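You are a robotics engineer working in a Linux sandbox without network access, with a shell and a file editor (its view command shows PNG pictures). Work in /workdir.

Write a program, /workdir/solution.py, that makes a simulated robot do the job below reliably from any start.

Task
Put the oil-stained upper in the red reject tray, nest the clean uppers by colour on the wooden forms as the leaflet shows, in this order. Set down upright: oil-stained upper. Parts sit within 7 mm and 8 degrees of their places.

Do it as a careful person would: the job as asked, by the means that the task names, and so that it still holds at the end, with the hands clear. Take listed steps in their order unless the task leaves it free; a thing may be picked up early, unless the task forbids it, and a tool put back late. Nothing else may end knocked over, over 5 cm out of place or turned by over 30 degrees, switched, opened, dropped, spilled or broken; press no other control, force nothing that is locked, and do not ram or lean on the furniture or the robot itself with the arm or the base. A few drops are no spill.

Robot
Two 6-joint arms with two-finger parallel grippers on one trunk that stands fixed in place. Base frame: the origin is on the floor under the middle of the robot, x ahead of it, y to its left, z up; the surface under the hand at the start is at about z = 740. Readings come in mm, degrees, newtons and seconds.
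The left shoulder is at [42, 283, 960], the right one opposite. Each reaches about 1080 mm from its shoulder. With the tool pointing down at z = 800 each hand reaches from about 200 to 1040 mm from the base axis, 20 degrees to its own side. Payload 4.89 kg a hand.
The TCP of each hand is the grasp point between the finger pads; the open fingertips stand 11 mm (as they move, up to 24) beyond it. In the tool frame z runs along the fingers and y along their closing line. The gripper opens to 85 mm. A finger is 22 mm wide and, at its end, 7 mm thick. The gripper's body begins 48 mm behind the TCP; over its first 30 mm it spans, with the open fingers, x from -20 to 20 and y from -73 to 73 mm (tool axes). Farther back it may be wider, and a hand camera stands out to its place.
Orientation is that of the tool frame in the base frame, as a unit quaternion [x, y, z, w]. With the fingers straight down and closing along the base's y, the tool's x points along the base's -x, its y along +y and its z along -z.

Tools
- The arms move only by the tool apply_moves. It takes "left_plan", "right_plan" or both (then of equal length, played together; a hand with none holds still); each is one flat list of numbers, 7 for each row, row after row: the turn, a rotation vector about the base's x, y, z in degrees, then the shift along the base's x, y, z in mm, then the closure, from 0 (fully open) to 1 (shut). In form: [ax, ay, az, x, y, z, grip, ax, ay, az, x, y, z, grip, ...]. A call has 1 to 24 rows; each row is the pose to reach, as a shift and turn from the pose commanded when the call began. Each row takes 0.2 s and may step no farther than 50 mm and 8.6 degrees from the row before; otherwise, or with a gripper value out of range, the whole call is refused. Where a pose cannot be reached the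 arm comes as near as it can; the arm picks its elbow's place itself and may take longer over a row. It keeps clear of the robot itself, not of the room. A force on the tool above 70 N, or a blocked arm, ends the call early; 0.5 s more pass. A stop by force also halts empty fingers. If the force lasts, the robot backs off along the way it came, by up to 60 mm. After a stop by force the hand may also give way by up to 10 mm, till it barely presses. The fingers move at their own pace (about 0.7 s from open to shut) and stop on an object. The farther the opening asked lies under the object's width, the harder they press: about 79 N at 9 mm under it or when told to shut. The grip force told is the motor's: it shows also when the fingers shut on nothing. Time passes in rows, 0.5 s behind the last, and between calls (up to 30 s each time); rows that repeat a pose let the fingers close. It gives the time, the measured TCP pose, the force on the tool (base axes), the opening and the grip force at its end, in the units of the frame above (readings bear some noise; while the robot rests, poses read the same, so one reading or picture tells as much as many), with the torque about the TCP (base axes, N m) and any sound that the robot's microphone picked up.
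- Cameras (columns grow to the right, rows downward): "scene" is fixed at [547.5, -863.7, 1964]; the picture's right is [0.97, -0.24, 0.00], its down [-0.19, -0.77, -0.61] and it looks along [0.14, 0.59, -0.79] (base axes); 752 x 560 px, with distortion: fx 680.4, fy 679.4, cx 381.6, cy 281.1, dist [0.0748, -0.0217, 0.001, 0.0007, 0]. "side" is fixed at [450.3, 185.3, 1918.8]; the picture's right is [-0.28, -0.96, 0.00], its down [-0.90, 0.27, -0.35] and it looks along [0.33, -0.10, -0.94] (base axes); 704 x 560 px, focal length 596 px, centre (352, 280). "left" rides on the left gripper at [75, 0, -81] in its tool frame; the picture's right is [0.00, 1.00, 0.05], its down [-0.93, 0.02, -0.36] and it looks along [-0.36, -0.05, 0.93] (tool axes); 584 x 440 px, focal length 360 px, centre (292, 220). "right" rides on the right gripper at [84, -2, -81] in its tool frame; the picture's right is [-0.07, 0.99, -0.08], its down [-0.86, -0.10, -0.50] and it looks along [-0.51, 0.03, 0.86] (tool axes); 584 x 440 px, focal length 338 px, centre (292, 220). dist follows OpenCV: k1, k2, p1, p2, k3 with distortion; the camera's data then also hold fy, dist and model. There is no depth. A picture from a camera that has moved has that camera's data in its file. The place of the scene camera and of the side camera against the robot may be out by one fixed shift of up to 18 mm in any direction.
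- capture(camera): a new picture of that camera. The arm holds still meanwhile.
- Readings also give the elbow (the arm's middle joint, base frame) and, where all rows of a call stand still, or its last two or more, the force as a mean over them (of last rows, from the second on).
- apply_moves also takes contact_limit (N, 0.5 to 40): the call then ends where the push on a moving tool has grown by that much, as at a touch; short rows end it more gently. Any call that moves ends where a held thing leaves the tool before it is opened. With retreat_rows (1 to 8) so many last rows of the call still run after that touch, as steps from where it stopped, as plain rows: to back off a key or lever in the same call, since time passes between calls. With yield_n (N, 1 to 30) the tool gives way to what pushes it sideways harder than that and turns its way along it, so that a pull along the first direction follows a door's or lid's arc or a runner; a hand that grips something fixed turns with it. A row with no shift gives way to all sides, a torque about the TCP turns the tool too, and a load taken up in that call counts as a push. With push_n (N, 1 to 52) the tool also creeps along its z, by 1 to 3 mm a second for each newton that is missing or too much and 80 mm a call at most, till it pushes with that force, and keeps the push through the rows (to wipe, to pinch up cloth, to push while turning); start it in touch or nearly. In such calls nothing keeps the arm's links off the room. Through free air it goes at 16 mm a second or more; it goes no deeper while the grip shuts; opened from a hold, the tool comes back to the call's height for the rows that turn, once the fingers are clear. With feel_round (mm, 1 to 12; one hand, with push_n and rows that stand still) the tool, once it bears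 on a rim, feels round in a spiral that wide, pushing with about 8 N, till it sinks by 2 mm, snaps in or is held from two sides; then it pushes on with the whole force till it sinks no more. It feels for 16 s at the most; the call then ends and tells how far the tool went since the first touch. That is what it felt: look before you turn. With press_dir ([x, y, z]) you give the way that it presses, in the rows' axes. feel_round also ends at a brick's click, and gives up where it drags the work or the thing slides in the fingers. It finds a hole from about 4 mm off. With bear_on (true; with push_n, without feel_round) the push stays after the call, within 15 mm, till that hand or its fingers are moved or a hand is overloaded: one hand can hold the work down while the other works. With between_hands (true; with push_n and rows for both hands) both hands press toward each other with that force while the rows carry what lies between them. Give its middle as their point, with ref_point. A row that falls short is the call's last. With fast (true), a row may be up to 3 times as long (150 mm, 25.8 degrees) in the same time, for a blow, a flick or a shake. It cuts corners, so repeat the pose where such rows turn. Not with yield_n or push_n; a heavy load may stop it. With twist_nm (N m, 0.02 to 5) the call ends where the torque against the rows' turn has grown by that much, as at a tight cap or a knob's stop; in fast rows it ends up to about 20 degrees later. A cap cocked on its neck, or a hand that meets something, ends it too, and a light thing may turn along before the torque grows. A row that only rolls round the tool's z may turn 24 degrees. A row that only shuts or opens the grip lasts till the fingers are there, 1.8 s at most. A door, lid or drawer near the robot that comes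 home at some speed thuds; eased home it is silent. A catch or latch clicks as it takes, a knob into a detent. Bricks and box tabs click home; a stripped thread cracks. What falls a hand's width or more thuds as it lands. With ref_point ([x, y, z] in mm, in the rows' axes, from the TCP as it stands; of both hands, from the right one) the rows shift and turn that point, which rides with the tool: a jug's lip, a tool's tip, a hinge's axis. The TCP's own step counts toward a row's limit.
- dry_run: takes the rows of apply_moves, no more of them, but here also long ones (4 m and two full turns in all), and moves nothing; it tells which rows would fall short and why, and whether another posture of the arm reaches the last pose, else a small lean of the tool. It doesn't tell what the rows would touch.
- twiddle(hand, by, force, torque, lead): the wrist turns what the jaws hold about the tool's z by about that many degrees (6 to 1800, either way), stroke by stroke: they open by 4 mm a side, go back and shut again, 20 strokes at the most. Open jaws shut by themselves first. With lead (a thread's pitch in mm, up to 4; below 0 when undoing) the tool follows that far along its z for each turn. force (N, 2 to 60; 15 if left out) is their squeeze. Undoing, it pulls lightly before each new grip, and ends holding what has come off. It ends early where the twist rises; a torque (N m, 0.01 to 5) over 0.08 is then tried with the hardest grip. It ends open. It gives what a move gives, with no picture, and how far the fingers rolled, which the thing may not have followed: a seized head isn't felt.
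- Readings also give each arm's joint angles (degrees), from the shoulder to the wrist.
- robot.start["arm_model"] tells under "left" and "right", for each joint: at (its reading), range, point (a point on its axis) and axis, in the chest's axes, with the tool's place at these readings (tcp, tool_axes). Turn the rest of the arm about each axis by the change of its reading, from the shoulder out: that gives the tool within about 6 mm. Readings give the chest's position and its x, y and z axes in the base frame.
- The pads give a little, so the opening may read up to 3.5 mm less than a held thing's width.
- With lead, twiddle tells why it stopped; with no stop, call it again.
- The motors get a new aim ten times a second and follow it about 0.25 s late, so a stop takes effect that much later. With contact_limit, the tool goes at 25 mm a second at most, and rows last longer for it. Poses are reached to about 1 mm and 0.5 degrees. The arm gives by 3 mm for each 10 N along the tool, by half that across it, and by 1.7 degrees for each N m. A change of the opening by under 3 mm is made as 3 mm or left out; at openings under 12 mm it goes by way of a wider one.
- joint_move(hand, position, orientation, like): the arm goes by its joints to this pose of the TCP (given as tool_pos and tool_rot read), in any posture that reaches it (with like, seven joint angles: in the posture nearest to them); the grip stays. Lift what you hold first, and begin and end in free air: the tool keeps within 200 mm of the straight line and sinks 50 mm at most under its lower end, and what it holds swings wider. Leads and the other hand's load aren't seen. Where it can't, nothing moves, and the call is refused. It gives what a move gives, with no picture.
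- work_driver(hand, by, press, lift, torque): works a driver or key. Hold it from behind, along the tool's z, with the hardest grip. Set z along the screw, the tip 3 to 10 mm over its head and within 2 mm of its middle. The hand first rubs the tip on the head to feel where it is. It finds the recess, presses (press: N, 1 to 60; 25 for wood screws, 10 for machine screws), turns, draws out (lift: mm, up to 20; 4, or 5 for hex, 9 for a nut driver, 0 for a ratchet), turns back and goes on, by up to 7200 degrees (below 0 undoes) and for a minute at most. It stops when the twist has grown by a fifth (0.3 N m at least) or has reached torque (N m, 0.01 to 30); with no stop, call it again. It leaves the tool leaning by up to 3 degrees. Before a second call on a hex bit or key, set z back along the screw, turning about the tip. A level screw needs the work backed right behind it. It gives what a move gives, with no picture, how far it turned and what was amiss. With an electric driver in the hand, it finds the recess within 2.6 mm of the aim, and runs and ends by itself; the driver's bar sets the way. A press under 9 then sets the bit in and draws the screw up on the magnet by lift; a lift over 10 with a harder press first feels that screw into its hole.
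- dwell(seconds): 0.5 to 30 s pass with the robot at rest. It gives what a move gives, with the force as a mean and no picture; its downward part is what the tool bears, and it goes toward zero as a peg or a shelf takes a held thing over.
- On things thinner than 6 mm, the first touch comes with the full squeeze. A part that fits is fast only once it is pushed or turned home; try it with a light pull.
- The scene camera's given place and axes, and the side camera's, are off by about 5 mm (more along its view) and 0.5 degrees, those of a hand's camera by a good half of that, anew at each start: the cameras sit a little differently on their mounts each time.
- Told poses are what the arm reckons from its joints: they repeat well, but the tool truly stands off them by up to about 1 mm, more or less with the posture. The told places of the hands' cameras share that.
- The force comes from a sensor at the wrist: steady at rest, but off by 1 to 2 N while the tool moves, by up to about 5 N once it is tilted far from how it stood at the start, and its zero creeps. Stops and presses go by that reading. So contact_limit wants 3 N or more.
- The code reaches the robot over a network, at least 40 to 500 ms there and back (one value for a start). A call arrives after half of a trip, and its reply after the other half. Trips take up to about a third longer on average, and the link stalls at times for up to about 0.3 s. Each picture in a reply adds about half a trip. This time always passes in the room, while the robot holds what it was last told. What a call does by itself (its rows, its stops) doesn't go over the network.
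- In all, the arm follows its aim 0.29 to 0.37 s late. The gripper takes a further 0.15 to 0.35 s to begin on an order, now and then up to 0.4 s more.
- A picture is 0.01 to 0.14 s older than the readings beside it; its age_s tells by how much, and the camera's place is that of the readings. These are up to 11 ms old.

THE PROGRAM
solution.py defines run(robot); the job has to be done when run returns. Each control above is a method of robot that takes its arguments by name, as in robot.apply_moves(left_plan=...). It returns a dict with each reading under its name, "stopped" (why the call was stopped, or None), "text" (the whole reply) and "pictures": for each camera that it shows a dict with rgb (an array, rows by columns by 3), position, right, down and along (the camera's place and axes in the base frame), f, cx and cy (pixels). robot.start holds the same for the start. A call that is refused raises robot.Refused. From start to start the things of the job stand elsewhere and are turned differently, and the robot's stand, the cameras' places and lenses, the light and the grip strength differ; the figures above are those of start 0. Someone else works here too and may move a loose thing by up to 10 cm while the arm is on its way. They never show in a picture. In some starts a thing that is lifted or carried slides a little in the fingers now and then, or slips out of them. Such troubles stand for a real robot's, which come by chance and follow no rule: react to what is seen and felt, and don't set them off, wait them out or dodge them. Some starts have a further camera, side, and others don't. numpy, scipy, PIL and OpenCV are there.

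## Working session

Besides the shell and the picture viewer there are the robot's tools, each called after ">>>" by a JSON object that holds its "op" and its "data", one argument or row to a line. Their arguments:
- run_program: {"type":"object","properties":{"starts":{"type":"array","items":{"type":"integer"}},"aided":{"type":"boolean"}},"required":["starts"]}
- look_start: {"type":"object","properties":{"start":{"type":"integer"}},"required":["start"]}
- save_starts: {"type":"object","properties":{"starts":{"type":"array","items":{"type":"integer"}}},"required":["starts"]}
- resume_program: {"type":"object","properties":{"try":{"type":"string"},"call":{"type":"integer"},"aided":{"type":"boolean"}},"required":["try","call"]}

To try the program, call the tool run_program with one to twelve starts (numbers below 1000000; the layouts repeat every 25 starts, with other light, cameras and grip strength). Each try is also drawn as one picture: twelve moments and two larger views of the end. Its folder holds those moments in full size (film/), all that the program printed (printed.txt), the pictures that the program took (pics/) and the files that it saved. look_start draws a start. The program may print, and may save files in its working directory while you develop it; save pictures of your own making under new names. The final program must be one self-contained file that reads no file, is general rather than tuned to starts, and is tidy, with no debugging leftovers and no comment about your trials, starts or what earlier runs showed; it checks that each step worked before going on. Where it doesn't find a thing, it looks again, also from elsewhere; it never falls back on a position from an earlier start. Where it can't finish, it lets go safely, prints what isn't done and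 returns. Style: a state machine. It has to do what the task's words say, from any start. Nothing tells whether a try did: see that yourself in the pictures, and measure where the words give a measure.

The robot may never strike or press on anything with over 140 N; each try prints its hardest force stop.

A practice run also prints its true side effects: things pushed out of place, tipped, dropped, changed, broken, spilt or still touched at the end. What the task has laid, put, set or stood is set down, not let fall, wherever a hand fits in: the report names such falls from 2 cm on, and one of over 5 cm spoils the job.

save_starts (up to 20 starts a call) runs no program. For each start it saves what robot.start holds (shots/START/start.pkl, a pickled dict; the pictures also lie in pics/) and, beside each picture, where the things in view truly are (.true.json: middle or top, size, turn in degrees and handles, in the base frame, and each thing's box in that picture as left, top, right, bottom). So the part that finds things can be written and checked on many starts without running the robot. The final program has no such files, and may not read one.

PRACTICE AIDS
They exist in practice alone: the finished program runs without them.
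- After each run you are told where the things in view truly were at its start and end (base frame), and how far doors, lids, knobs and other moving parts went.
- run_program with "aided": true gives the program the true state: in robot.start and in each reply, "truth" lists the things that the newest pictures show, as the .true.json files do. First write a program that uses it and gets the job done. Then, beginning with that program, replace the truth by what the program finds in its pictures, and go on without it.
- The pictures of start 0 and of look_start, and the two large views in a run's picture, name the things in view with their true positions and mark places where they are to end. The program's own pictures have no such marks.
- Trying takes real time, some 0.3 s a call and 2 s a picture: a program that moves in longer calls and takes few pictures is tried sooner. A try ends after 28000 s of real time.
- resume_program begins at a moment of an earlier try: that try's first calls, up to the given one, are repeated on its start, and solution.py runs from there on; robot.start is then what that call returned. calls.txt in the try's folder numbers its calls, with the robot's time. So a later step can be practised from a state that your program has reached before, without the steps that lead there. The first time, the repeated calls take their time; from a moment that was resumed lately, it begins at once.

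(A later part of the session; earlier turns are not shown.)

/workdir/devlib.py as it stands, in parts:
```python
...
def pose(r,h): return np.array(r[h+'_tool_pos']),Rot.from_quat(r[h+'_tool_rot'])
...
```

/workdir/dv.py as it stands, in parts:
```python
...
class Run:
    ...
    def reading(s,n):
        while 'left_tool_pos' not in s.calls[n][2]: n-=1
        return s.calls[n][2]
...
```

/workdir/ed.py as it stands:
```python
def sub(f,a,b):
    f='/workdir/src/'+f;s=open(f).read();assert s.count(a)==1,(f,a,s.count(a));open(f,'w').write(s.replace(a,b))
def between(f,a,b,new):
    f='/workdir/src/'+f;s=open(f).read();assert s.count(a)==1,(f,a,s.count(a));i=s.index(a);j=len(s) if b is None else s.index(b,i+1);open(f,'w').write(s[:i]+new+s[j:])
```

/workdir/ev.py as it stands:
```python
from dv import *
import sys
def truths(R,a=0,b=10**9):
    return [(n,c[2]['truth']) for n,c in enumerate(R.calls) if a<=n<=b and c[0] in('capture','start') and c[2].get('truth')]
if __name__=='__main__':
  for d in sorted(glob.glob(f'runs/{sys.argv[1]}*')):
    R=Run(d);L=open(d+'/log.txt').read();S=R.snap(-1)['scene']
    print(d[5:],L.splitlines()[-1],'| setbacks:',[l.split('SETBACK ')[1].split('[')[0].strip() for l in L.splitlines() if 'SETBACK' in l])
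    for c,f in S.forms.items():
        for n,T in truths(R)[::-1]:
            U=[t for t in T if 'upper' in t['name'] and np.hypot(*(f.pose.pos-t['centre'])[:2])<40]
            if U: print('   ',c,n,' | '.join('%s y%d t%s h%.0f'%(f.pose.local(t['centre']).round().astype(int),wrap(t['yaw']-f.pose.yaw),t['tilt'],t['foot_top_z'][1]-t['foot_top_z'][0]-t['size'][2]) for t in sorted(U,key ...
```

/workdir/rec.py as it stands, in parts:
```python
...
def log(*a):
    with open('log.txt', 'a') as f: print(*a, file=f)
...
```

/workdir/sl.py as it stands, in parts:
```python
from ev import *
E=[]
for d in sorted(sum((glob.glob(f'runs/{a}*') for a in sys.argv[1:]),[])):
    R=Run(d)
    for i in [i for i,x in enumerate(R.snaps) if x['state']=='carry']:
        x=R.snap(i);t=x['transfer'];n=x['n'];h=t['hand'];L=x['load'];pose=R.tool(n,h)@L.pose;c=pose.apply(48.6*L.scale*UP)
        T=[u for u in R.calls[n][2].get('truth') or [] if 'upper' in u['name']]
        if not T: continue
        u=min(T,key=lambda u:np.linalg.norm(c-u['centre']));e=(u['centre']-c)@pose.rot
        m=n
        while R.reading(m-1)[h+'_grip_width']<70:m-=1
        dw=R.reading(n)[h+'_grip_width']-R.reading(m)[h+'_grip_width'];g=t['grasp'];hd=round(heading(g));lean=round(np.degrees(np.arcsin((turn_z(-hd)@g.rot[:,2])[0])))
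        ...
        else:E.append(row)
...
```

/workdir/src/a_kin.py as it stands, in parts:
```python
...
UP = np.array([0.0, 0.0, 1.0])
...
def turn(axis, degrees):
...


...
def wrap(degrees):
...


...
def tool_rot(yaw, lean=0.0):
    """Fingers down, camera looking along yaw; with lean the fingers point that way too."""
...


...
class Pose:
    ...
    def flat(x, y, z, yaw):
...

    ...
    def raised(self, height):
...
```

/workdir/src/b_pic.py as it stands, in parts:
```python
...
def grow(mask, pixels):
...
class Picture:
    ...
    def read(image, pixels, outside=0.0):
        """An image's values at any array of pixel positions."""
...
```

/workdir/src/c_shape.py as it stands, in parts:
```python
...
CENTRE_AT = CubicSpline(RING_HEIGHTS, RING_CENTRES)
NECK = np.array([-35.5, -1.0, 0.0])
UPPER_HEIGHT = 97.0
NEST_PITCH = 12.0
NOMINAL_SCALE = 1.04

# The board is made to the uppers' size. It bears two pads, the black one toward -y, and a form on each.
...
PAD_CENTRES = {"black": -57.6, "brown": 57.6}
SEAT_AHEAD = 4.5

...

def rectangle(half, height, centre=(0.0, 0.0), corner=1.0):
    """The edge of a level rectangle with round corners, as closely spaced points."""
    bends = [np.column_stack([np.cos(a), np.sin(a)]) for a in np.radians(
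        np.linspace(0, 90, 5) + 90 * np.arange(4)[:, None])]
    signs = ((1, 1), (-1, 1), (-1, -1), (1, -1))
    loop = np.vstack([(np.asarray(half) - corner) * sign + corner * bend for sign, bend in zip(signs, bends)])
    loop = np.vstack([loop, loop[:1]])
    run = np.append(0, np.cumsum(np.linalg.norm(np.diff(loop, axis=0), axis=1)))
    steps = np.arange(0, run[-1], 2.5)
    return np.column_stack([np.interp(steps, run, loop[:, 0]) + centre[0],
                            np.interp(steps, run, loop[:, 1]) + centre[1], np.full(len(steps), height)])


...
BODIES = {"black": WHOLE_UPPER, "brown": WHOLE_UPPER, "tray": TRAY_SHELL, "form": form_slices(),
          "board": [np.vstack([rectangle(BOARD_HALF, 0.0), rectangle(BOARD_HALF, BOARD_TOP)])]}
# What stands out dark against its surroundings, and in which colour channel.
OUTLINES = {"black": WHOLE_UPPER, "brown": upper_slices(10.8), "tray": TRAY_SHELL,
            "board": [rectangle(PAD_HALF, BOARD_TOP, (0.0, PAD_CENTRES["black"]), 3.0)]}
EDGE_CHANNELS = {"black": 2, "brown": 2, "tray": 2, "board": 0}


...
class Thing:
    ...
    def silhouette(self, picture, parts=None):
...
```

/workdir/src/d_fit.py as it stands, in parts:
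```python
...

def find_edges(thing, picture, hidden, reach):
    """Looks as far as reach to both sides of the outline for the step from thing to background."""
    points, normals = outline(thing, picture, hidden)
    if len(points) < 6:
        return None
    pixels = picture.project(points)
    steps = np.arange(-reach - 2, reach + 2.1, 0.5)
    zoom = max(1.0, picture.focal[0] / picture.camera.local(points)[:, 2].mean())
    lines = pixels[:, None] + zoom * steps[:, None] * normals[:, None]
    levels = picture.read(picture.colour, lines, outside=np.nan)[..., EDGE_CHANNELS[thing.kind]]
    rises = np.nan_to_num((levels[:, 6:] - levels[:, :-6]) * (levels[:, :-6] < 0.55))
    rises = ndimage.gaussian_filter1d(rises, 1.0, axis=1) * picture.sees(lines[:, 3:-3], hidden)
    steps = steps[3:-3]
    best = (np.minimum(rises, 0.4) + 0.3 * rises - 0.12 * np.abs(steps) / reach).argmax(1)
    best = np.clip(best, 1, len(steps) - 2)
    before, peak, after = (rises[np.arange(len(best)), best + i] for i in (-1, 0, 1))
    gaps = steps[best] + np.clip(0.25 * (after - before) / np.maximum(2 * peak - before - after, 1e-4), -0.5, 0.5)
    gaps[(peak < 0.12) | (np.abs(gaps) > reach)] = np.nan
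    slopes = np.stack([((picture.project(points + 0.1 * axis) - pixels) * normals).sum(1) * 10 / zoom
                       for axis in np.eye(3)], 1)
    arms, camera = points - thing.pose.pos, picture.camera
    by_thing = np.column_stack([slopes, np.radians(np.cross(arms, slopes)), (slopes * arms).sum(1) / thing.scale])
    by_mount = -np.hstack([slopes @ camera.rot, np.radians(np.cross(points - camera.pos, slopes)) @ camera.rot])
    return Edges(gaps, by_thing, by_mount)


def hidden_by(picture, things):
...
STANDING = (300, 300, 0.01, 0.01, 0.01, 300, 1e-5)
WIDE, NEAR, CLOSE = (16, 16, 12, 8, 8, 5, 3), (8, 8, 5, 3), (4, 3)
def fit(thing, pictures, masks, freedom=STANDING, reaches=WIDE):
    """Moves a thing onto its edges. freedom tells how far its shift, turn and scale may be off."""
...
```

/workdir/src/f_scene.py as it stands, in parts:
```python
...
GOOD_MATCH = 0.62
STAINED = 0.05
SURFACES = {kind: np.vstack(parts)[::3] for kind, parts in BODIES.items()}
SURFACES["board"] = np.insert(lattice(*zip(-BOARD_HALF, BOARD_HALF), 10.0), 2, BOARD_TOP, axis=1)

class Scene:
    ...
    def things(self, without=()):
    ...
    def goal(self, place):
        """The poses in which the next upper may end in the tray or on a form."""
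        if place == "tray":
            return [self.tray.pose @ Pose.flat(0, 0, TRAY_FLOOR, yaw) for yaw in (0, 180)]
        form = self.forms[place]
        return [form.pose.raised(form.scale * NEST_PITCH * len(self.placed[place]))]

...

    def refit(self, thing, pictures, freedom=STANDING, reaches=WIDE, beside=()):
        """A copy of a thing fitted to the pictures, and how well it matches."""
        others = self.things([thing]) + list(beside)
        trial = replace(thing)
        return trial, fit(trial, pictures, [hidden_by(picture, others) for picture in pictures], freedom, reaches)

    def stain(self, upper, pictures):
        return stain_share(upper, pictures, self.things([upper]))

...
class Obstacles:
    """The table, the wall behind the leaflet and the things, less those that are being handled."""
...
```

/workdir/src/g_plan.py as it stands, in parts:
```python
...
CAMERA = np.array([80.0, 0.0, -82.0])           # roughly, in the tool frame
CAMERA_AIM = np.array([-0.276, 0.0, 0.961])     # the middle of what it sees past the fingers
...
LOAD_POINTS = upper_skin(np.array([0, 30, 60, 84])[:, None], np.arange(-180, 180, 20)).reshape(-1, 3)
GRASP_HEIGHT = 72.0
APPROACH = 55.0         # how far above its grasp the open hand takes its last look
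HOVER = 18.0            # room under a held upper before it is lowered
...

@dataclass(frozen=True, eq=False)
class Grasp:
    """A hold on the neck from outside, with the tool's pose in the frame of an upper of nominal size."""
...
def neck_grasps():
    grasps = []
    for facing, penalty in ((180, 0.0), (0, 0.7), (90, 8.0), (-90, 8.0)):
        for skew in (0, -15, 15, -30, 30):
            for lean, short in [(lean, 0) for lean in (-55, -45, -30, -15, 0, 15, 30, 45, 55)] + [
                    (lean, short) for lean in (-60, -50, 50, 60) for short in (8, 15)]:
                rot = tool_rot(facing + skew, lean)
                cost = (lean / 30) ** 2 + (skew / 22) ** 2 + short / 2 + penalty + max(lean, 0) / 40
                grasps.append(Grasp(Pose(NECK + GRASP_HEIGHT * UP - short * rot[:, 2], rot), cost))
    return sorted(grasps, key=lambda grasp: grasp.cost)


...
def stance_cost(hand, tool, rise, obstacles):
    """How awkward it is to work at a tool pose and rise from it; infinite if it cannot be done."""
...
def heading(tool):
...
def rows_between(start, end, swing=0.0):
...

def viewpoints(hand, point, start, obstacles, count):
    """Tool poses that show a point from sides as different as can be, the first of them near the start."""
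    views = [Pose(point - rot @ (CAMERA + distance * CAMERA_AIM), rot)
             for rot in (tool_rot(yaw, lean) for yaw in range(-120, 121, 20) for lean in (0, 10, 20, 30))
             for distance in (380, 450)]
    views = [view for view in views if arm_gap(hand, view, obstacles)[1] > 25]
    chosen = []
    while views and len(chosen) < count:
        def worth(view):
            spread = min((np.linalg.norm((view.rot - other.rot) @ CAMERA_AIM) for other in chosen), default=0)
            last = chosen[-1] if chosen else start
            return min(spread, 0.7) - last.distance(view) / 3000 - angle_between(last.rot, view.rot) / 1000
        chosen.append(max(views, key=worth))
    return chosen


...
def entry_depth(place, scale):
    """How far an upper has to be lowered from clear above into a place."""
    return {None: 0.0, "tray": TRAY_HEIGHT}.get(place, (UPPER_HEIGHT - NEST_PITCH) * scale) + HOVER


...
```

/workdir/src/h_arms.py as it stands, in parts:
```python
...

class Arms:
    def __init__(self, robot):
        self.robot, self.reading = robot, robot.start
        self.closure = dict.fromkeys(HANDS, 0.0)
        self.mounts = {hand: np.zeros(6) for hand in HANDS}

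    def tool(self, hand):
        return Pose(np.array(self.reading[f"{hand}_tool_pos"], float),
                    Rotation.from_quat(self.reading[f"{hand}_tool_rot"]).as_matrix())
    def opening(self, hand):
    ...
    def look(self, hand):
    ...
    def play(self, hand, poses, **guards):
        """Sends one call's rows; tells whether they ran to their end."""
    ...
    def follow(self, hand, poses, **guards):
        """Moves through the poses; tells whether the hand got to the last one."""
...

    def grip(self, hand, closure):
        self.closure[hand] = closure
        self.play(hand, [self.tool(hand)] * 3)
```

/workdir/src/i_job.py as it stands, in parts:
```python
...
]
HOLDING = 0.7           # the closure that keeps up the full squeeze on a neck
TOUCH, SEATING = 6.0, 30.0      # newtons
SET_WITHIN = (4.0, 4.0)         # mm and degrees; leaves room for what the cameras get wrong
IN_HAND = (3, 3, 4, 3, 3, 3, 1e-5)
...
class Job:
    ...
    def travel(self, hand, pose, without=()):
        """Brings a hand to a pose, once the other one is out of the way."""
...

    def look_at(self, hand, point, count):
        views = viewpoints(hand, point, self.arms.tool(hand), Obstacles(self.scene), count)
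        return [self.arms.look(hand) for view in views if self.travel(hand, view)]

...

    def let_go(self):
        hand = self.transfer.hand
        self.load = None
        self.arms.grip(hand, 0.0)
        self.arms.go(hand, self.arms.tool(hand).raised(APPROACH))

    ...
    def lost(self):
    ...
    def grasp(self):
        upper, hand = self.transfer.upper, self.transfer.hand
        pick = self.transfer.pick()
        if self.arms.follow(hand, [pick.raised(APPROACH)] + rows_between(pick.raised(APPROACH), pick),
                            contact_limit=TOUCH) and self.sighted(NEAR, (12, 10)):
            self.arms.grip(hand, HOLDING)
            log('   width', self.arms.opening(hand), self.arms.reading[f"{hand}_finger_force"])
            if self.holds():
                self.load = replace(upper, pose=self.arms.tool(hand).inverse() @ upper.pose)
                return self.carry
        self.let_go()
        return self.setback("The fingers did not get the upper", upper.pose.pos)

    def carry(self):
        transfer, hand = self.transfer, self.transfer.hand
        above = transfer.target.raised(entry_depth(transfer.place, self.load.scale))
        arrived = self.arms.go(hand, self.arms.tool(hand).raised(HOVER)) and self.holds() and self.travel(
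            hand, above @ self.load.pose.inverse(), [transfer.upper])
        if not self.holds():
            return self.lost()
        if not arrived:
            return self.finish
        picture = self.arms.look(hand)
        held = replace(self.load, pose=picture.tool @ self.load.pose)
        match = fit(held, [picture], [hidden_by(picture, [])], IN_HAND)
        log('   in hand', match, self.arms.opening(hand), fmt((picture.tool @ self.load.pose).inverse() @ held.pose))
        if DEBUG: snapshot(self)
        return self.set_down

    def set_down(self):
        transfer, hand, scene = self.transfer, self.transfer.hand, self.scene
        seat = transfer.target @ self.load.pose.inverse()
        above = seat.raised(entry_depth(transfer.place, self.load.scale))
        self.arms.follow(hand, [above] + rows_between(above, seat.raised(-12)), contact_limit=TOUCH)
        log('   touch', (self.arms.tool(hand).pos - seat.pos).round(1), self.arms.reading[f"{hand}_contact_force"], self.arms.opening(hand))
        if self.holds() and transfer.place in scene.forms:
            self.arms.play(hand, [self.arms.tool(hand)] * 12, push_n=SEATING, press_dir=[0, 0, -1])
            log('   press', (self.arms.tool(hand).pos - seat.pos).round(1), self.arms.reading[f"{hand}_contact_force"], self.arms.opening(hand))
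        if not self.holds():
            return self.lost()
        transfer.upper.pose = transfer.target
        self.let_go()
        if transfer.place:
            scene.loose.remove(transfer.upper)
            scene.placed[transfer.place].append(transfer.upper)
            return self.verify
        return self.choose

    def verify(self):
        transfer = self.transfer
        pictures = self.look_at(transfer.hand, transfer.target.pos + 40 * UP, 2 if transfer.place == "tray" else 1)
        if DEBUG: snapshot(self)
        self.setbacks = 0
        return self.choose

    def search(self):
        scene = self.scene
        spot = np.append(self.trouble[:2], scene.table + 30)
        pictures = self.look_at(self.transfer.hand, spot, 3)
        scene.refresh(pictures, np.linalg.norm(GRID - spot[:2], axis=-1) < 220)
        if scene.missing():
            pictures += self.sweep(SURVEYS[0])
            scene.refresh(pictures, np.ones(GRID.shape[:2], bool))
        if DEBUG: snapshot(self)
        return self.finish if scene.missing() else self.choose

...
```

```bash
cd /workdir && python - <<'E'
from ed import *
# features
sub('c_shape.py','''# What stands out dark against its surroundings, and in which colour channel.
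''','''# The part of each thing that stands out against the table.
''')
sub('c_shape.py','''EDGE_CHANNELS = {"black": 2, "brown": 2, "tray": 2, "board": 0}
''','')
sub('d_fit.py','''picture.read(picture.colour, lines, outside=np.nan)[..., EDGE_CHANNELS[thing.kind]]''','''unlikeness(picture.read(picture.colour, lines, outside=np.nan), thing.kind)''')
sub('d_fit.py','''def find_edges(''','''def unlikeness(colours, kind):
    """A level that is low for the colours of a kind of thing and high for its surroundings."""
    red, green, blue = np.moveaxis(colours, -1, 0)
    return {"black": np.maximum(red, blue), "brown": np.maximum(blue, 1.6 * red - 2.6 * green),
            "tray": blue, "board": red}[kind]


def find_edges(''')
sub('c_shape.py','''NEST_PITCH = 12.0
''','''# As in the leaflet, each upper of a pile sits so much higher and hangs so much more toe down than the last.
NEST_RISE, NEST_FAN = 12.8, 2.4
''')
sub('c_shape.py','NECK = np.array([-35.5, -1.0, 0.0])','NECK = np.array([-35.5, -1.0, 72.0])')
sub('c_shape.py','SEAT_AHEAD = 4.5','SEAT_AHEAD = 4.0')
sub('c_shape.py','''def rectangle(''','''def nested(layers, scale):
    """The pose of an upper in the frame of the one so many layers below it."""
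    fan = turn((0, 1, 0), NEST_FAN * layers)
    return Pose(scale * (NECK - fan @ NECK + NEST_RISE * layers * UP), fan)


def rectangle(''')
sub('g_plan.py','NECK + GRASP_HEIGHT * UP - short','NECK - short')
sub('g_plan.py','GRASP_HEIGHT = 72.0\n','')
sub('g_plan.py','(UPPER_HEIGHT - NEST_PITCH) * scale','UPPER_HEIGHT * scale')
sub('f_scene.py','''        return [form.pose.raised(form.scale * NEST_PITCH * len(self.placed[place]))]''','''        return [form.pose @ nested(len(self.placed[place]), form.scale)]''')
sub('f_scene.py','''TRAY_FLOOR, yaw) for yaw''','''TRAY_FLOOR, yaw) @ REJECT_SKEW for yaw''')
sub('c_shape.py','''NOMINAL_SCALE = 1.04
''','''# The reject is cut a little askew: this shape fits it so far off its own middle and long axis.
REJECT_SKEW = Pose.flat(-2.8, 0.7, 0.0, -3.5)
NOMINAL_SCALE = 1.04
''')
between('f_scene.py','    def refit(','    def stain(','''    def confusion(self, thing, picture):
        """Where in a picture the edges of a thing cannot be told: behind others, or before like colours."""
        before, behind, own = [], [], thing.silhouette(picture) > 0
        for other in self.things([thing]):
            beneath = other.kind in ("board", "tray") or np.hypot(*(other.pose.pos - thing.pose.pos)[:2]) < 35
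            nearer = picture.camera.distance(other.pose) < picture.camera.distance(thing.pose)
            if thing.kind in ("board", "tray") or nearer and not beneath:
                before.append(other)
            elif other.kind in LOOKS_LIKE[thing.kind]:
                behind += map(other.place, (OUTLINES if thing.kind == "black" else BODIES)[other.kind])
        toe_band = ndimage.binary_opening(own & ~(thing.silhouette(picture, OUTLINES[thing.kind]) > 0))
        alike = grow(picture.silhouette(behind), 2) & ~grow(own, 1) & ~grow(toe_band, 5)
        return np.maximum(hidden_by(picture, before), alike)

    def refit(self, thing, pictures, freedom=STANDING, reaches=WIDE):
        """A copy of a thing fitted to the pictures, and how well it matches."""
        pictures = [picture for picture in pictures if thing.silhouette(picture).any()]
        trial = replace(thing)
        return trial, fit(trial, pictures, [self.confusion(thing, picture) for picture in pictures], freedom, reaches)

''')
sub('f_scene.py','''STAINED = 0.05
''','''STAINED = 0.05
LOOKS_LIKE = {"black": ("black", "board"), "brown": ("black", "brown", "board", "form")}
''')
between('g_plan.py','def viewpoints(','@dataclass\nclass Transfer','''def viewpoint(hand, point, yaw, obstacles):
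    """A tool pose that shows a point from the side, looking along yaw or as nearly so as can be."""
    options = [(swerve, lean, distance) for swerve in range(-90, 91, 15) for lean in (25, 15, 5, 35)
               for distance in (370, 440, 510)]
    for swerve, lean, distance in sorted(options, key=lambda o: abs(o[0]) + 2 * abs(o[1] - 25) + o[2] / 5):
        rot = tool_rot(yaw + swerve, lean)
        view = Pose(point - rot @ (CAMERA + distance * CAMERA_AIM), rot)
        if stance_cost(hand, view, 0.0, obstacles) < 2:
            return view
    return None


''')
between('i_job.py','    def look_at(','    def let_go(','''    def look_at(self, hand, point, yaws):
        """Pictures of a point along some directions, from whichever end of them is nearer."""
        obstacles, now = Obstacles(self.scene), heading(self.arms.tool(hand))
        yaws = min(yaws, yaws[::-1], key=lambda order: abs(wrap(order[0] - now)))
        views = [viewpoint(hand, point, yaw, obstacles) for yaw in yaws]
        return [self.arms.look(hand) for view in views if view and self.travel(hand, view)]

    def holds(self):
        return self.arms.holds(self.transfer.hand)

''')
sub('i_job.py','''40 * UP, 2 if transfer.place == "tray" else 1)''','''40 * UP, self.scene.leaflet.yaw + np.array([-80, 80]))''')
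sub('i_job.py','''spot, 3)''','''spot, (-90, 0, 90))''')
sub('i_job.py','''self.arms.grip(hand, 0.0)''','''self.arms.open_to(hand, FULLY_OPEN)''')
sub('i_job.py','''self.arms.grip(hand, HOLDING)''','''self.arms.squeeze(hand)''')
sub('i_job.py','''HOLDING = 0.7           # the closure that keeps up the full squeeze on a neck
TOUCH, SEATING = 6.0, 30.0      # newtons
''','''TOUCH = 5.0             # newtons
''')
between('i_job.py','''        self.arms.follow(hand, [above] + rows''','''        if not self.holds():
            return self.lost()
        transfer.upper''','''        slowly = [seat.raised(height) for height in np.arange(8, -13, -1.5)]
        self.arms.follow(hand, [above] + rows_between(above, seat.raised(10)) + slowly, contact_limit=TOUCH)
        log('   touch', (self.arms.tool(hand).pos - seat.pos).round(1), self.arms.reading[f"{hand}_contact_force"], self.arms.opening(hand))
''')
between('h_arms.py','    def grip(',None,'''    def open_to(self, hand, opening):
        self.closure[hand] = float(np.clip(1 - opening / FULLY_OPEN, 0, 1))
        self.play(hand, [self.tool(hand)] * 3)

    def squeeze(self, hand):
        """Closes the fingers step by step until they hold a neck, firmly but not hard."""
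        asked = 44.0
        for _ in range(4):
            self.open_to(hand, asked)
            if abs(self.opening(hand) - SQUEEZE - asked) < 3:
                break
            asked = self.opening(hand) - SQUEEZE

    def holds(self, hand):
        return self.opening(hand) > 25 and self.reading[f"{hand}_finger_force"] > 4


''')
sub('h_arms.py','''class Arms:''','''FULLY_OPEN = 85.3
SQUEEZE = 7.5       # how far the opening asked lies under the width of what is held


class Arms:''')
E
python build.py dev
```

```text
1425 lines
```

>>> {"op": "run_program", "data": {
  "starts": [50,1,126,25,202,203],
  "aided": true
}}

```text
start 50: the program ran to its end; ended at 523 s after 236 calls; force stops 0; side effects: none; picture: runs/021_start50/film.png
truly, at the start (base frame, mm): oil-stained upper middle [1049.0, -221.0, 791.0], turned -165.0 degrees; red reject tray top [884.0, -442.0, 744.0], turned 100.0 degrees; small brown upper middle [623.0, -96.0, 789.0], turned -127.0 degrees; small brown upper middle [844.0, 218.0, 789.0], turned -178.0 degrees; small brown upper middle [886.0, -136.0, 789.0], turned 8.0 degrees; small brown upper middle [627.0, 151.0, 789.0], turned 103.0 degrees; small brown upper middle [836.0, 575.0, 789.0], turned 148.0 degrees; small black upper middle [896.0, 443.0, 789.0], turned 7.0 degrees; small black upper middle [613.0, 489.0, 789.0], turned 74.0 degrees; small black upper middle [616.0, 321.0, 789.0], turned -176.0 degrees; small black upper middle [708.0, -303.0, 789.0], turned 170.0 degrees
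truly, at the end (base frame, mm): oil-stained upper middle [871.0, -443.0, 794.0], turned -168.0 degrees; red reject tray top [884.0, -442.0, 744.0], turned 100.0 degrees; small brown upper middle [824.0, 99.0, 822.0], turned 14.0 degrees; small brown upper middle [826.0, 101.0, 800.0], turned 15.0 degrees; small brown upper middle [823.0, 99.0, 846.0], turned 14.0 degrees; small brown upper middle [825.0, 100.0, 811.0], turned 14.0 degrees; small brown upper middle [823.0, 99.0, 834.0], turned 13.0 degrees; small black upper middle [857.0, -13.0, 835.0], turned 12.0 degrees; small black upper middle [858.0, -12.0, 812.0], turned 14.0 degrees; small black upper middle [859.0, -11.0, 800.0], turned 14.0 degrees; small black upper middle [857.0, -13.0, 823.0], turned 13.0 degrees
{'tray': 1, 'black': 4, 'brown': 5}

start 1: the program ran to its end; ended at 452 s after 207 calls; force stops 0; side effects: none; picture: runs/021_start1/film.png
truly, at the start (base frame, mm): oil-stained upper middle [1032.0, -338.0, 788.0], turned 18.0 degrees; red reject tray top [844.0, -514.0, 741.0], turned 95.0 degrees; small brown upper middle [791.0, -317.0, 790.0], turned 168.0 degrees; small brown upper middle [874.0, 220.0, 790.0], turned 15.0 degrees; small brown upper middle [928.0, -219.0, 790.0], turned 13.0 degrees; small brown upper middle [850.0, 338.0, 790.0], turned -2.0 degrees; small brown upper middle [578.0, -201.0, 790.0], turned 76.0 degrees; small black upper middle [891.0, 465.0, 790.0], turned 155.0 degrees; small black upper middle [625.0, 410.0, 790.0], turned -150.0 degrees; small black upper middle [572.0, 233.0, 790.0], turned -26.0 degrees; small black upper middle [581.0, 21.0, 790.0], turned -80.0 degrees
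truly, at the end (base frame, mm): oil-stained upper middle [844.0, -514.0, 792.0], turned 5.0 degrees; red reject tray top [844.0, -514.0, 741.0], turned 95.0 degrees; small brown upper middle [838.0, 42.0, 838.0], turned 11.0 degrees; small brown upper middle [840.0, 44.0, 802.0], turned 13.0 degrees; small brown upper middle [837.0, 42.0, 851.0], turned 12.0 degrees; small brown upper middle [838.0, 43.0, 826.0], turned 12.0 degrees; small brown upper middle [839.0, 43.0, 814.0], turned 12.0 degrees; small black upper middle [863.0, -78.0, 840.0], turned 11.0 degrees; small black upper middle [863.0, -78.0, 826.0], turned 10.0 degrees; small black upper middle [864.0, -77.0, 814.0], turned 11.0 degrees; small black upper middle [865.0, -76.0, 802.0], turned 12.0 degrees
{'tray': 1, 'black': 4, 'brown': 5}

start 126: the program ran to its end; ended at 509 s after 227 calls; force stops 0; side effects: none; picture: runs/021_start126/film.png
truly, at the start (base frame, mm): oil-stained upper middle [1032.0, -338.0, 788.0], turned 18.0 degrees; red reject tray top [844.0, -514.0, 741.0], turned 95.0 degrees; small brown upper middle [791.0, -317.0, 790.0], turned 168.0 degrees; small brown upper middle [874.0, 220.0, 790.0], turned 15.0 degrees; small brown upper middle [928.0, -219.0, 790.0], turned 13.0 degrees; small brown upper middle [850.0, 338.0, 790.0], turned -2.0 degrees; small brown upper middle [578.0, -201.0, 790.0], turned 76.0 degrees; small black upper middle [891.0, 465.0, 790.0], turned 155.0 degrees; small black upper middle [625.0, 410.0, 790.0], turned -150.0 degrees; small black upper middle [572.0, 233.0, 790.0], turned -26.0 degrees; small black upper middle [581.0, 21.0, 790.0], turned -80.0 degrees; red reject tray middle [844.0, -514.0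, 752.0], turned -85.0 degrees
truly, at the end (base frame, mm): oil-stained upper middle [844.0, -513.0, 792.0], turned 4.0 degrees; red reject tray top [844.0, -514.0, 741.0], turned 95.0 degrees; small brown upper middle [837.0, 42.0, 839.0], turned 11.0 degrees; small brown upper middle [840.0, 44.0, 802.0], turned 13.0 degrees; small brown upper middle [837.0, 42.0, 853.0], turned 12.0 degrees; small brown upper middle [838.0, 43.0, 827.0], turned 11.0 degrees; small brown upper middle [839.0, 44.0, 815.0], turned 12.0 degrees; small black upper middle [863.0, -77.0, 839.0], turned 10.0 degrees; small black upper middle [864.0, -76.0, 827.0], turned 11.0 degrees; small black upper middle [865.0, -75.0, 814.0], turned 12.0 degrees; small black upper middle [866.0, -75.0, 802.0], turned 13.0 degrees
truly, parts that move: light switch rocker turns from -7 (shut) to 7 (open) degrees: 7 at the start, 7 to 7 on the way, 7 at the end
{'tray': 1, 'black': 4, 'brown': 5}

start 25: the program ran to its end; ended at 462 s after 194 calls; force stops 0; side effects: none; picture: runs/021_start25/film.png
truly, at the start (base frame, mm): oil-stained upper middle [1049.0, -221.0, 791.0], turned -165.0 degrees; red reject tray top [884.0, -442.0, 744.0], turned 100.0 degrees; small brown upper middle [623.0, -96.0, 789.0], turned -127.0 degrees; small brown upper middle [844.0, 218.0, 789.0], turned -178.0 degrees; small brown upper middle [886.0, -136.0, 789.0], turned 8.0 degrees; small brown upper middle [627.0, 151.0, 789.0], turned 103.0 degrees; small brown upper middle [836.0, 575.0, 789.0], turned 148.0 degrees; small black upper middle [896.0, 442.0, 789.0], turned 7.0 degrees; small black upper middle [613.0, 489.0, 789.0], turned 74.0 degrees; small black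 upper middle [616.0, 321.0, 789.0], turned -176.0 degrees; small black upper middle [707.0, -303.0, 789.0], turned 170.0 degrees
truly, at the end (base frame, mm): oil-stained upper middle [878.0, -443.0, 794.0], turned -170.0 degrees; red reject tray top [884.0, -442.0, 744.0], turned 100.0 degrees; small brown upper middle [825.0, 97.0, 824.0], turned 15.0 degrees; small brown upper middle [827.0, 98.0, 800.0], turned 16.0 degrees; small brown upper middle [825.0, 97.0, 848.0], turned 15.0 degrees; small brown upper middle [826.0, 98.0, 812.0], turned 15.0 degrees; small brown upper middle [825.0, 96.0, 836.0], turned 14.0 degrees; small black upper middle [858.0, -15.0, 835.0], turned 11.0 degrees; small black upper middle [859.0, -13.0, 811.0], turned 14.0 degrees; small black upper middle [860.0, -12.0, 800.0], turned 15.0 degrees; small black upper middle [858.0, -14.0, 823.0], turned 13.0 degrees
truly, parts that move: light switch rocker turns from -7 (shut) to 7 (open) degrees: 7 at the start, 7 to 7 on the way, 7 at the end
{'tray': 1, 'black': 4, 'brown': 5}

start 202: the program ran to its end; ended at 571 s after 245 calls; force stops 0; side effects: none; picture: runs/021_start202/film.png
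truly, at the start (base frame, mm): oil-stained upper middle [642.0, -424.0, 787.0], turned -3.0 degrees; red reject tray top [646.0, -604.0, 740.0], turned 80.0 degrees; small brown upper middle [636.0, 82.0, 787.0], turned 20.0 degrees; small brown upper middle [718.0, 378.0, 787.0], turned 111.0 degrees; small brown upper middle [798.0, -328.0, 787.0], turned -19.0 degrees; small brown upper middle [797.0, -494.0, 787.0], turned 168.0 degrees; small brown upper middle [769.0, 234.0, 787.0], turned -23.0 degrees; small black upper middle [996.0, 325.0, 787.0], turned -171.0 degrees; small black upper middle [945.0, 204.0, 787.0], turned -4.0 degrees; small black upper middle [847.0, 86.0, 787.0], turned 157.0 degrees; small black upper middle [589.0, -248.0, 787.0], turned 177.0 degrees; red reject tray middle [646.0, -604.0, 750.0], turned -100.0 degrees
truly, at the end (base frame, mm): oil-stained upper middle [646.0, -603.0, 791.0], turned -10.0 degrees; red reject tray top [646.0, -604.0, 740.0], turned 80.0 degrees; small brown upper middle [813.0, -67.0, 799.0], turned -8.0 degrees; small brown upper middle [810.0, -67.0, 835.0], turned -9.0 degrees; small brown upper middle [811.0, -67.0, 823.0], turned -9.0 degrees; small brown upper middle [812.0, -67.0, 811.0], turned -8.0 degrees; small brown upper middle [810.0, -68.0, 848.0], turned -9.0 degrees; small black upper middle [793.0, -188.0, 836.0], turned -10.0 degrees; small black upper middle [795.0, -187.0, 811.0], turned -8.0 degrees; small black upper middle [793.0, -187.0, 823.0], turned -9.0 degrees; small black upper middle [796.0, -187.0, 799.0], turned -7.0 degrees; orange t-shirt middle [635.0, -812.0, 779.0], its own corners (two of the hem, then the upper outer ends) [[641.0, -718.0, 739.0],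 [653.0, -825.0, 737.0], [520.0, -714.0, 748.0], [704.0, -753.0, 737.0]], the middle of its top edge [588.0, -917.0, 740.0], 12% lying open
truly, parts that move: light switch rocker turns from -7 (shut) to 7 (open) degrees: 7 at the start, 7 to 7 on the way, 7 at the end
{'tray': 1, 'black': 4, 'brown': 5}

start 203: the program ran to its end; ended at 482 s after 192 calls; force stops 0; side effects: none; picture: runs/021_start203/film.png
truly, at the start (base frame, mm): oil-stained upper middle [520.0, 67.0, 800.0], turned 8.0 degrees; red reject tray top [878.0, -444.0, 753.0], turned 100.0 degrees; small brown upper middle [795.0, 242.0, 801.0], turned 45.0 degrees; small brown upper middle [601.0, 536.0, 801.0], turned 17.0 degrees; small brown upper middle [928.0, -150.0, 801.0], turned 3.0 degrees; small brown upper middle [952.0, -272.0, 801.0], turned 23.0 degrees; small brown upper middle [779.0, 571.0, 801.0], turned 97.0 degrees; small black upper middle [715.0, -180.0, 801.0], turned -1.0 degrees; small black upper middle [774.0, -316.0, 801.0], turned 2.0 degrees; small black upper middle [506.0, 329.0, 801.0], turned -19.0 degrees; small black upper middle [800.0, 409.0, 801.0], turned 30.0 degrees
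truly, at the end (base frame, mm): oil-stained upper middle [874.0, -444.0, 804.0], turned -169.0 degrees; red reject tray top [878.0, -444.0, 753.0], turned 100.0 degrees; small brown upper middle [813.0, 119.0, 813.0], turned 15.0 degrees; small brown upper middle [810.0, 117.0, 850.0], turned 14.0 degrees; small brown upper middle [811.0, 118.0, 838.0], turned 14.0 degrees; small brown upper middle [810.0, 117.0, 863.0], turned 14.0 degrees; small brown upper middle [812.0, 118.0, 826.0], turned 14.0 degrees; small black upper middle [844.0, -2.0, 813.0], turned 14.0 degrees; small black upper middle [842.0, -3.0, 850.0], turned 14.0 degrees; small black upper middle [842.0, -3.0, 838.0], turned 13.0 degrees; small black upper middle [843.0, -2.0, 826.0], turned 14.0 degrees
{'tray': 1, 'black': 4, 'brown': 5}
```

```bash
cd /workdir; sed -i 's/ h%.0f//; s/,t\[.foot_top_z.\]\[1\]-t\[.foot_top_z.\]\[0\]-t\[.size.\]\[2\]//' ev.py; python ev.py 021; python sl.py 021
```

```text
021_start1 real 433 s, cpu 26 s, calls 208, pictures 67 | setbacks: []
    black 206 [ 0  1 51] y0 t0 | [-2  1 63] y0 t2 | [-3  0 75] y-1 t4 | [-3  0 89] y0 t6
    brown 206 [ 0  1 51] y1 t0 | [-1  0 63] y0 t2 | [-2  0 75] y0 t5 | [-3 -1 87] y0 t7 | [ -3  -1 100] y0 t9
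021_start126 real 461 s, cpu 28 s, calls 228, pictures 74 | setbacks: ['An upper slipped out of the fingers', 'An upper slipped out of the fingers']
    black 226 [ 1  1 52] y1 t0 | [ 0  1 64] y0 t2 | [-2  0 77] y0 t4 | [-3 -1 89] y-1 t6
    brown 226 [ 0 -1 52] y1 t0 | [-1 -1 65] y0 t1 | [-3 -1 77] y0 t4 | [-4 -2 89] y0 t6 | [ -4  -2 103] y0 t7
021_start202 real 530 s, cpu 29 s, calls 246, pictures 79 | setbacks: ['The upper is not where it was', 'An upper slipped out of the fingers']
    black 244 [ 0  0 52] y1 t0 | [-1  0 64] y0 t2 | [-3 -1 76] y0 t4 | [-3 -2 89] y-1 t6
    brown 244 [-1  0 52] y0 t0 | [-2  0 64] y0 t2 | [-3  0 76] y0 t4 | [-3  0 88] y0 t6 | [ -3  -1 101] y0 t8
021_start203 real 439 s, cpu 23 s, calls 193, pictures 64 | setbacks: []
    black 191 [ 0  1 52] y0 t0 | [-1  1 65] y0 t2 | [-2  0 77] y-1 t5 | [-2  0 89] y0 t7
    brown 191 [ 0  2 52] y0 t0 | [-1  1 65] y0 t2 | [-2  1 77] y0 t5 | [-4  1 89] y0 t7 | [ -4   1 102] y0 t9
021_start25 real 437 s, cpu 27 s, calls 195, pictures 64 | setbacks: []
    black 193 [ 1  0 48] y0 t0 | [ 0 -1 59] y0 t2 | [-1 -1 71] y-1 t4 | [-1 -2 83] y-3 t7
    brown 193 [-2  0 48] y1 t0 | [-3  0 60] y0 t1 | [-4  0 72] y0 t3 | [-5 -1 84] y0 t4 | [-4  0 96] y0 t6
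021_start50 real 497 s, cpu 31 s, calls 237, pictures 78 | setbacks: ['An upper slipped out of the fingers', 'The upper is not where it was', 'An upper slipped out of the fingers']
    black 235 [ 1  0 47] y0 t0 | [ 0 -1 59] y0 t2 | [-2 -2 70] y-1 t5 | [-2 -2 82] y-2 t7
    brown 235 [-2  1 47] y0 t0 | [-3  1 58] y0 t2 | [-4  0 69] y0 t4 | [-5  0 81] y-1 t7 | [-5  0 93] y0 t9
021_start1 39 tray 180 -15 [ 3.2 -1.1 -1.6  3.8 -0.2  0. ]
021_start1 184 brown 165 -15 [ 3.6 -1.6 -5.  -2.1 -0.3 -1.9]
021_start126 39 tray 180 -15 [ 3.2 -0.4 -0.5  3.5 -0.   0. ]
021_start126 73 brown 180 0 [-0.4  0.5 -2.3  1.1  0.7 -1.7]
021_start202 47 tray 0 0 [ 2.2 -1.   1.3  3.6 -0.1  0. ]
021_start202 95 black -165 -30 [ 1.8  1.4 -2.2  2.4 -0.5 -1.7]
021_start202 175 brown 165 0 [-0.2 -0.5 -4.   0.2 -0.4 -1.7]
021_start202 220 brown 180 -15 [ 1.3 -1.4 -2.8 -0.7 -1.3 -2.3]
021_start203 40 tray 180 0 [ 2.8 -0.8 -0.1  4.3 -0.1  0. ]
021_start25 39 tray 180 45 [ 5.5 -1.6 -0.3  3.3 -0.3  0. ]
021_start25 137 brown 180 0 [ 0.7  0.  -3.3 -0.6 -1.6 -1.5]
021_start25 154 black 165 -15 [ 1.7 -2.5 -8.8 -5.  -0.3 -4.4]
021_start25 186 brown 180 -30 [-0.9  0.8 -5.5  0.4 -2.5 -2.6]
021_start50 62 tray 180 45 [13.1  0.3 -6.3  6.3  0.7 -5.7]
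021_start50 160 black 165 -15 [ 1.2 -0.8 -3.9 -1.7  0.3 -1.7]
021_start50 196 black 165 -15 [ 2.2 -2.2 -9.  -3.8  0.8 -3.2]
021_start50 212 brown 180 0 [ 1.1  1.  -3.5 -0.1 -1.3 -1.5]
46 [ 0.63  0.39 -0.28  0.08 -0.14  0.  ] [0.94 0.72 0.89 0.43 0.27 0.  ]
```

```bash
cd /workdir && wc -l src/*.py && cat src/i_job.py
```

```text
  166 src/a_kin.py
   91 src/b_pic.py
  118 src/c_shape.py
  146 src/d_fit.py
  181 src/e_find.py
  166 src/f_scene.py
  249 src/g_plan.py
   64 src/h_arms.py
  197 src/i_job.py
 1378 total
# ------------------------------------------------------------------------------------------------
# The job, as a state machine: each state is a method that returns the next one
# ------------------------------------------------------------------------------------------------

# Views for the left hand, mirrored for the right one: x, y, z, yaw and lean.
PARKED = (400, 640, 1120, 0, 0)
SURVEYS = [
    [(440, 560, 1160, 10, 0), (640, 600, 1150, 0, 5), (780, 480, 1150, 0, 18), (620, 220, 1150, 60, 5),
     (660, 420, 1130, -75, 0), (740, 130, 1100, -15, 15), (460, 170, 1160, -10, 0)],
    [(540, 660, 1170, -25, 5), (720, 640, 1130, -45, 12), (800, 300, 1140, 30, 15), (640, 40, 1140, 10, 10),
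     (500, 330, 1180, 50, 0)],
]
TOUCH = 5.0             # newtons
SET_WITHIN = (4.0, 4.0)         # mm and degrees; leaves room for what the cameras get wrong
IN_HAND = (3, 3, 4, 3, 3, 3, 1e-5)
MOST_SETBACKS = 10      # since an upper last got to its place


class Job:
    def __init__(self, robot):
        self.arms = Arms(robot)
        self.scene = None
        self.transfer = None
        self.load = None        # the held upper, posed in the tool frame
        self.trouble = None     # where something last turned out other than expected
        self.setbacks = 0

    def run(self):
        state = self.survey
        while state:
            log('%6.1f #%d' % (self.arms.reading['time_s'], len(REC.calls) - 1), state.__name__)
            state = state()

    # --- Moving and looking ---

    def travel(self, hand, pose, without=()):
        """Brings a hand to a pose, once the other one is out of the way."""
        other = HANDS[1 - HANDS.index(hand)]
        return self.drive(other, fixed_view(other, PARKED)) and self.drive(hand, pose, self.load, without)

    def drive(self, hand, pose, load=None, without=()):
        start = self.arms.tool(hand)
        if start.distance(pose) < 2 and angle_between(start.rot, pose.rot) < 1:
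            return True
        way = find_way(hand, start, pose, self.scene and Obstacles(self.scene, without), load)
        if DEBUG and way is None: log('   no way', hand, start.pos.round(), pose.pos.round())
        return way is not None and self.arms.follow(hand, way)

    def sweep(self, views):
        return [self.arms.look(hand) for hand in HANDS for view in views if self.travel(hand, fixed_view(hand, view))]

    def look_at(self, hand, point, yaws):
        """Pictures of a point along some directions, from whichever end of them is nearer."""
        obstacles, now = Obstacles(self.scene), heading(self.arms.tool(hand))
        yaws = min(yaws, yaws[::-1], key=lambda order: abs(wrap(order[0] - now)))
        views = [viewpoint(hand, point, yaw, obstacles) for yaw in yaws]
        return [self.arms.look(hand) for view in views if view and self.travel(hand, view)]

    def holds(self):
        return self.arms.holds(self.transfer.hand)

    def let_go(self):
        hand = self.transfer.hand
        self.load = None
        self.arms.open_to(hand, FULLY_OPEN)
        self.arms.go(hand, self.arms.tool(hand).raised(APPROACH))

    def setback(self, what, where):
        log('  SETBACK', what, where.round())
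        self.setbacks += 1
        self.trouble = where
        return self.search if self.setbacks <= MOST_SETBACKS else self.finish

    def lost(self):
        where = (self.arms.tool(self.transfer.hand) @ self.load.pose).pos
        self.scene.loose.remove(self.transfer.upper)
        self.let_go()
        return self.setback("An upper slipped out of the fingers", where)

    def sighted(self, reaches, within):
        """Looks at the upper from where the hand is; tells whether it is about where it was."""
        upper = self.transfer.upper
        seen, match = self.scene.refit(upper, [self.arms.look(self.transfer.hand)], reaches=reaches)
        log('   sighted', match, upper.pose.local(seen.pose.pos).round(1), round(wrap(seen.pose.yaw - upper.pose.yaw), 1))
        return seen.pose if match.share > GOOD_MATCH and upper.pose.is_near(seen.pose, *within) else None

    # --- States ---

    def survey(self):
        pictures = []
        for views in SURVEYS:
            pictures += self.sweep(views)
            self.scene = read_scene(pictures, self.arms.mounts)
            if self.scene and not self.scene.missing():
                break
        if DEBUG: snapshot(self)
        return self.choose if self.scene else self.finish

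    def choose(self):
        scene = self.scene
        place = scene.next_place()
        if place is None:
            return self.inspect
        self.transfer = Planner(scene, scene.waiting(place), place).plan()
        if DEBUG: describe(self.transfer)
        return self.approach if self.transfer else self.finish

    def approach(self):
        upper, hand = self.transfer.upper, self.transfer.hand
        if not self.travel(hand, self.transfer.pick().raised(APPROACH)):
            return self.setback("The hand did not get to the upper", self.arms.tool(hand).pos)
        seen = self.sighted(WIDE, (10, 8))
        if not seen:
            return self.setback("The upper is not where it was", upper.pose.pos)
        upper.pose = seen
        return self.grasp

    def grasp(self):
        upper, hand = self.transfer.upper, self.transfer.hand
        pick = self.transfer.pick()
        if self.arms.follow(hand, [pick.raised(APPROACH)] + rows_between(pick.raised(APPROACH), pick),
                            contact_limit=TOUCH) and self.sighted(NEAR, (12, 10)):
            self.arms.squeeze(hand)
            log('   width', self.arms.opening(hand), self.arms.reading[f"{hand}_finger_force"])
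            if self.holds():
                self.load = replace(upper, pose=self.arms.tool(hand).inverse() @ upper.pose)
                return self.carry
        self.let_go()
        return self.setback("The fingers did not get the upper", upper.pose.pos)

    def carry(self):
        transfer, hand = self.transfer, self.transfer.hand
        above = transfer.target.raised(entry_depth(transfer.place, self.load.scale))
        arrived = self.arms.go(hand, self.arms.tool(hand).raised(HOVER)) and self.holds() and self.travel(
            hand, above @ self.load.pose.inverse(), [transfer.upper])
        if not self.holds():
            return self.lost()
        if not arrived:
            return self.finish
        picture = self.arms.look(hand)
        held = replace(self.load, pose=picture.tool @ self.load.pose)
        match = fit(held, [picture], [hidden_by(picture, [])], IN_HAND)
        log('   in hand', match, self.arms.opening(hand), fmt((picture.tool @ self.load.pose).inverse() @ held.pose))
        if DEBUG: snapshot(self)
        return self.set_down

    def set_down(self):
        transfer, hand, scene = self.transfer, self.transfer.hand, self.scene
        seat = transfer.target @ self.load.pose.inverse()
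        above = seat.raised(entry_depth(transfer.place, self.load.scale))
        slowly = [seat.raised(height) for height in np.arange(8, -13, -1.5)]
        self.arms.follow(hand, [above] + rows_between(above, seat.raised(10)) + slowly, contact_limit=TOUCH)
        log('   touch', (self.arms.tool(hand).pos - seat.pos).round(1), self.arms.reading[f"{hand}_contact_force"], self.arms.opening(hand))
        if not self.holds():
            return self.lost()
        transfer.upper.pose = transfer.target
        self.let_go()
        if transfer.place:
            scene.loose.remove(transfer.upper)
            scene.placed[transfer.place].append(transfer.upper)
            return self.verify
        return self.choose

    def verify(self):
        transfer = self.transfer
        pictures = self.look_at(transfer.hand, transfer.target.pos + 40 * UP, self.scene.leaflet.yaw + np.array([-80, 80]))
        if DEBUG: snapshot(self)
        self.setbacks = 0
        return self.choose

    def search(self):
        scene = self.scene
        spot = np.append(self.trouble[:2], scene.table + 30)
        pictures = self.look_at(self.transfer.hand, spot, (-90, 0, 90))
        scene.refresh(pictures, np.linalg.norm(GRID - spot[:2], axis=-1) < 220)
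        if scene.missing():
            pictures += self.sweep(SURVEYS[0])
            scene.refresh(pictures, np.ones(GRID.shape[:2], bool))
        if DEBUG: snapshot(self)
        return self.finish if scene.missing() else self.choose

    def inspect(self):
        return self.finish

    def finish(self):
        for hand in HANDS:
            self.drive(hand, fixed_view(hand, PARKED))
        print({place: len(pile) for place, pile in self.scene.placed.items()})


def fixed_view(hand, view):
    x, y, z, yaw, lean = view
    return Pose(np.array([x, SIDE[hand] * y, z]), tool_rot(SIDE[hand] * yaw, lean))


def run(robot):
    Job(robot).run()
```

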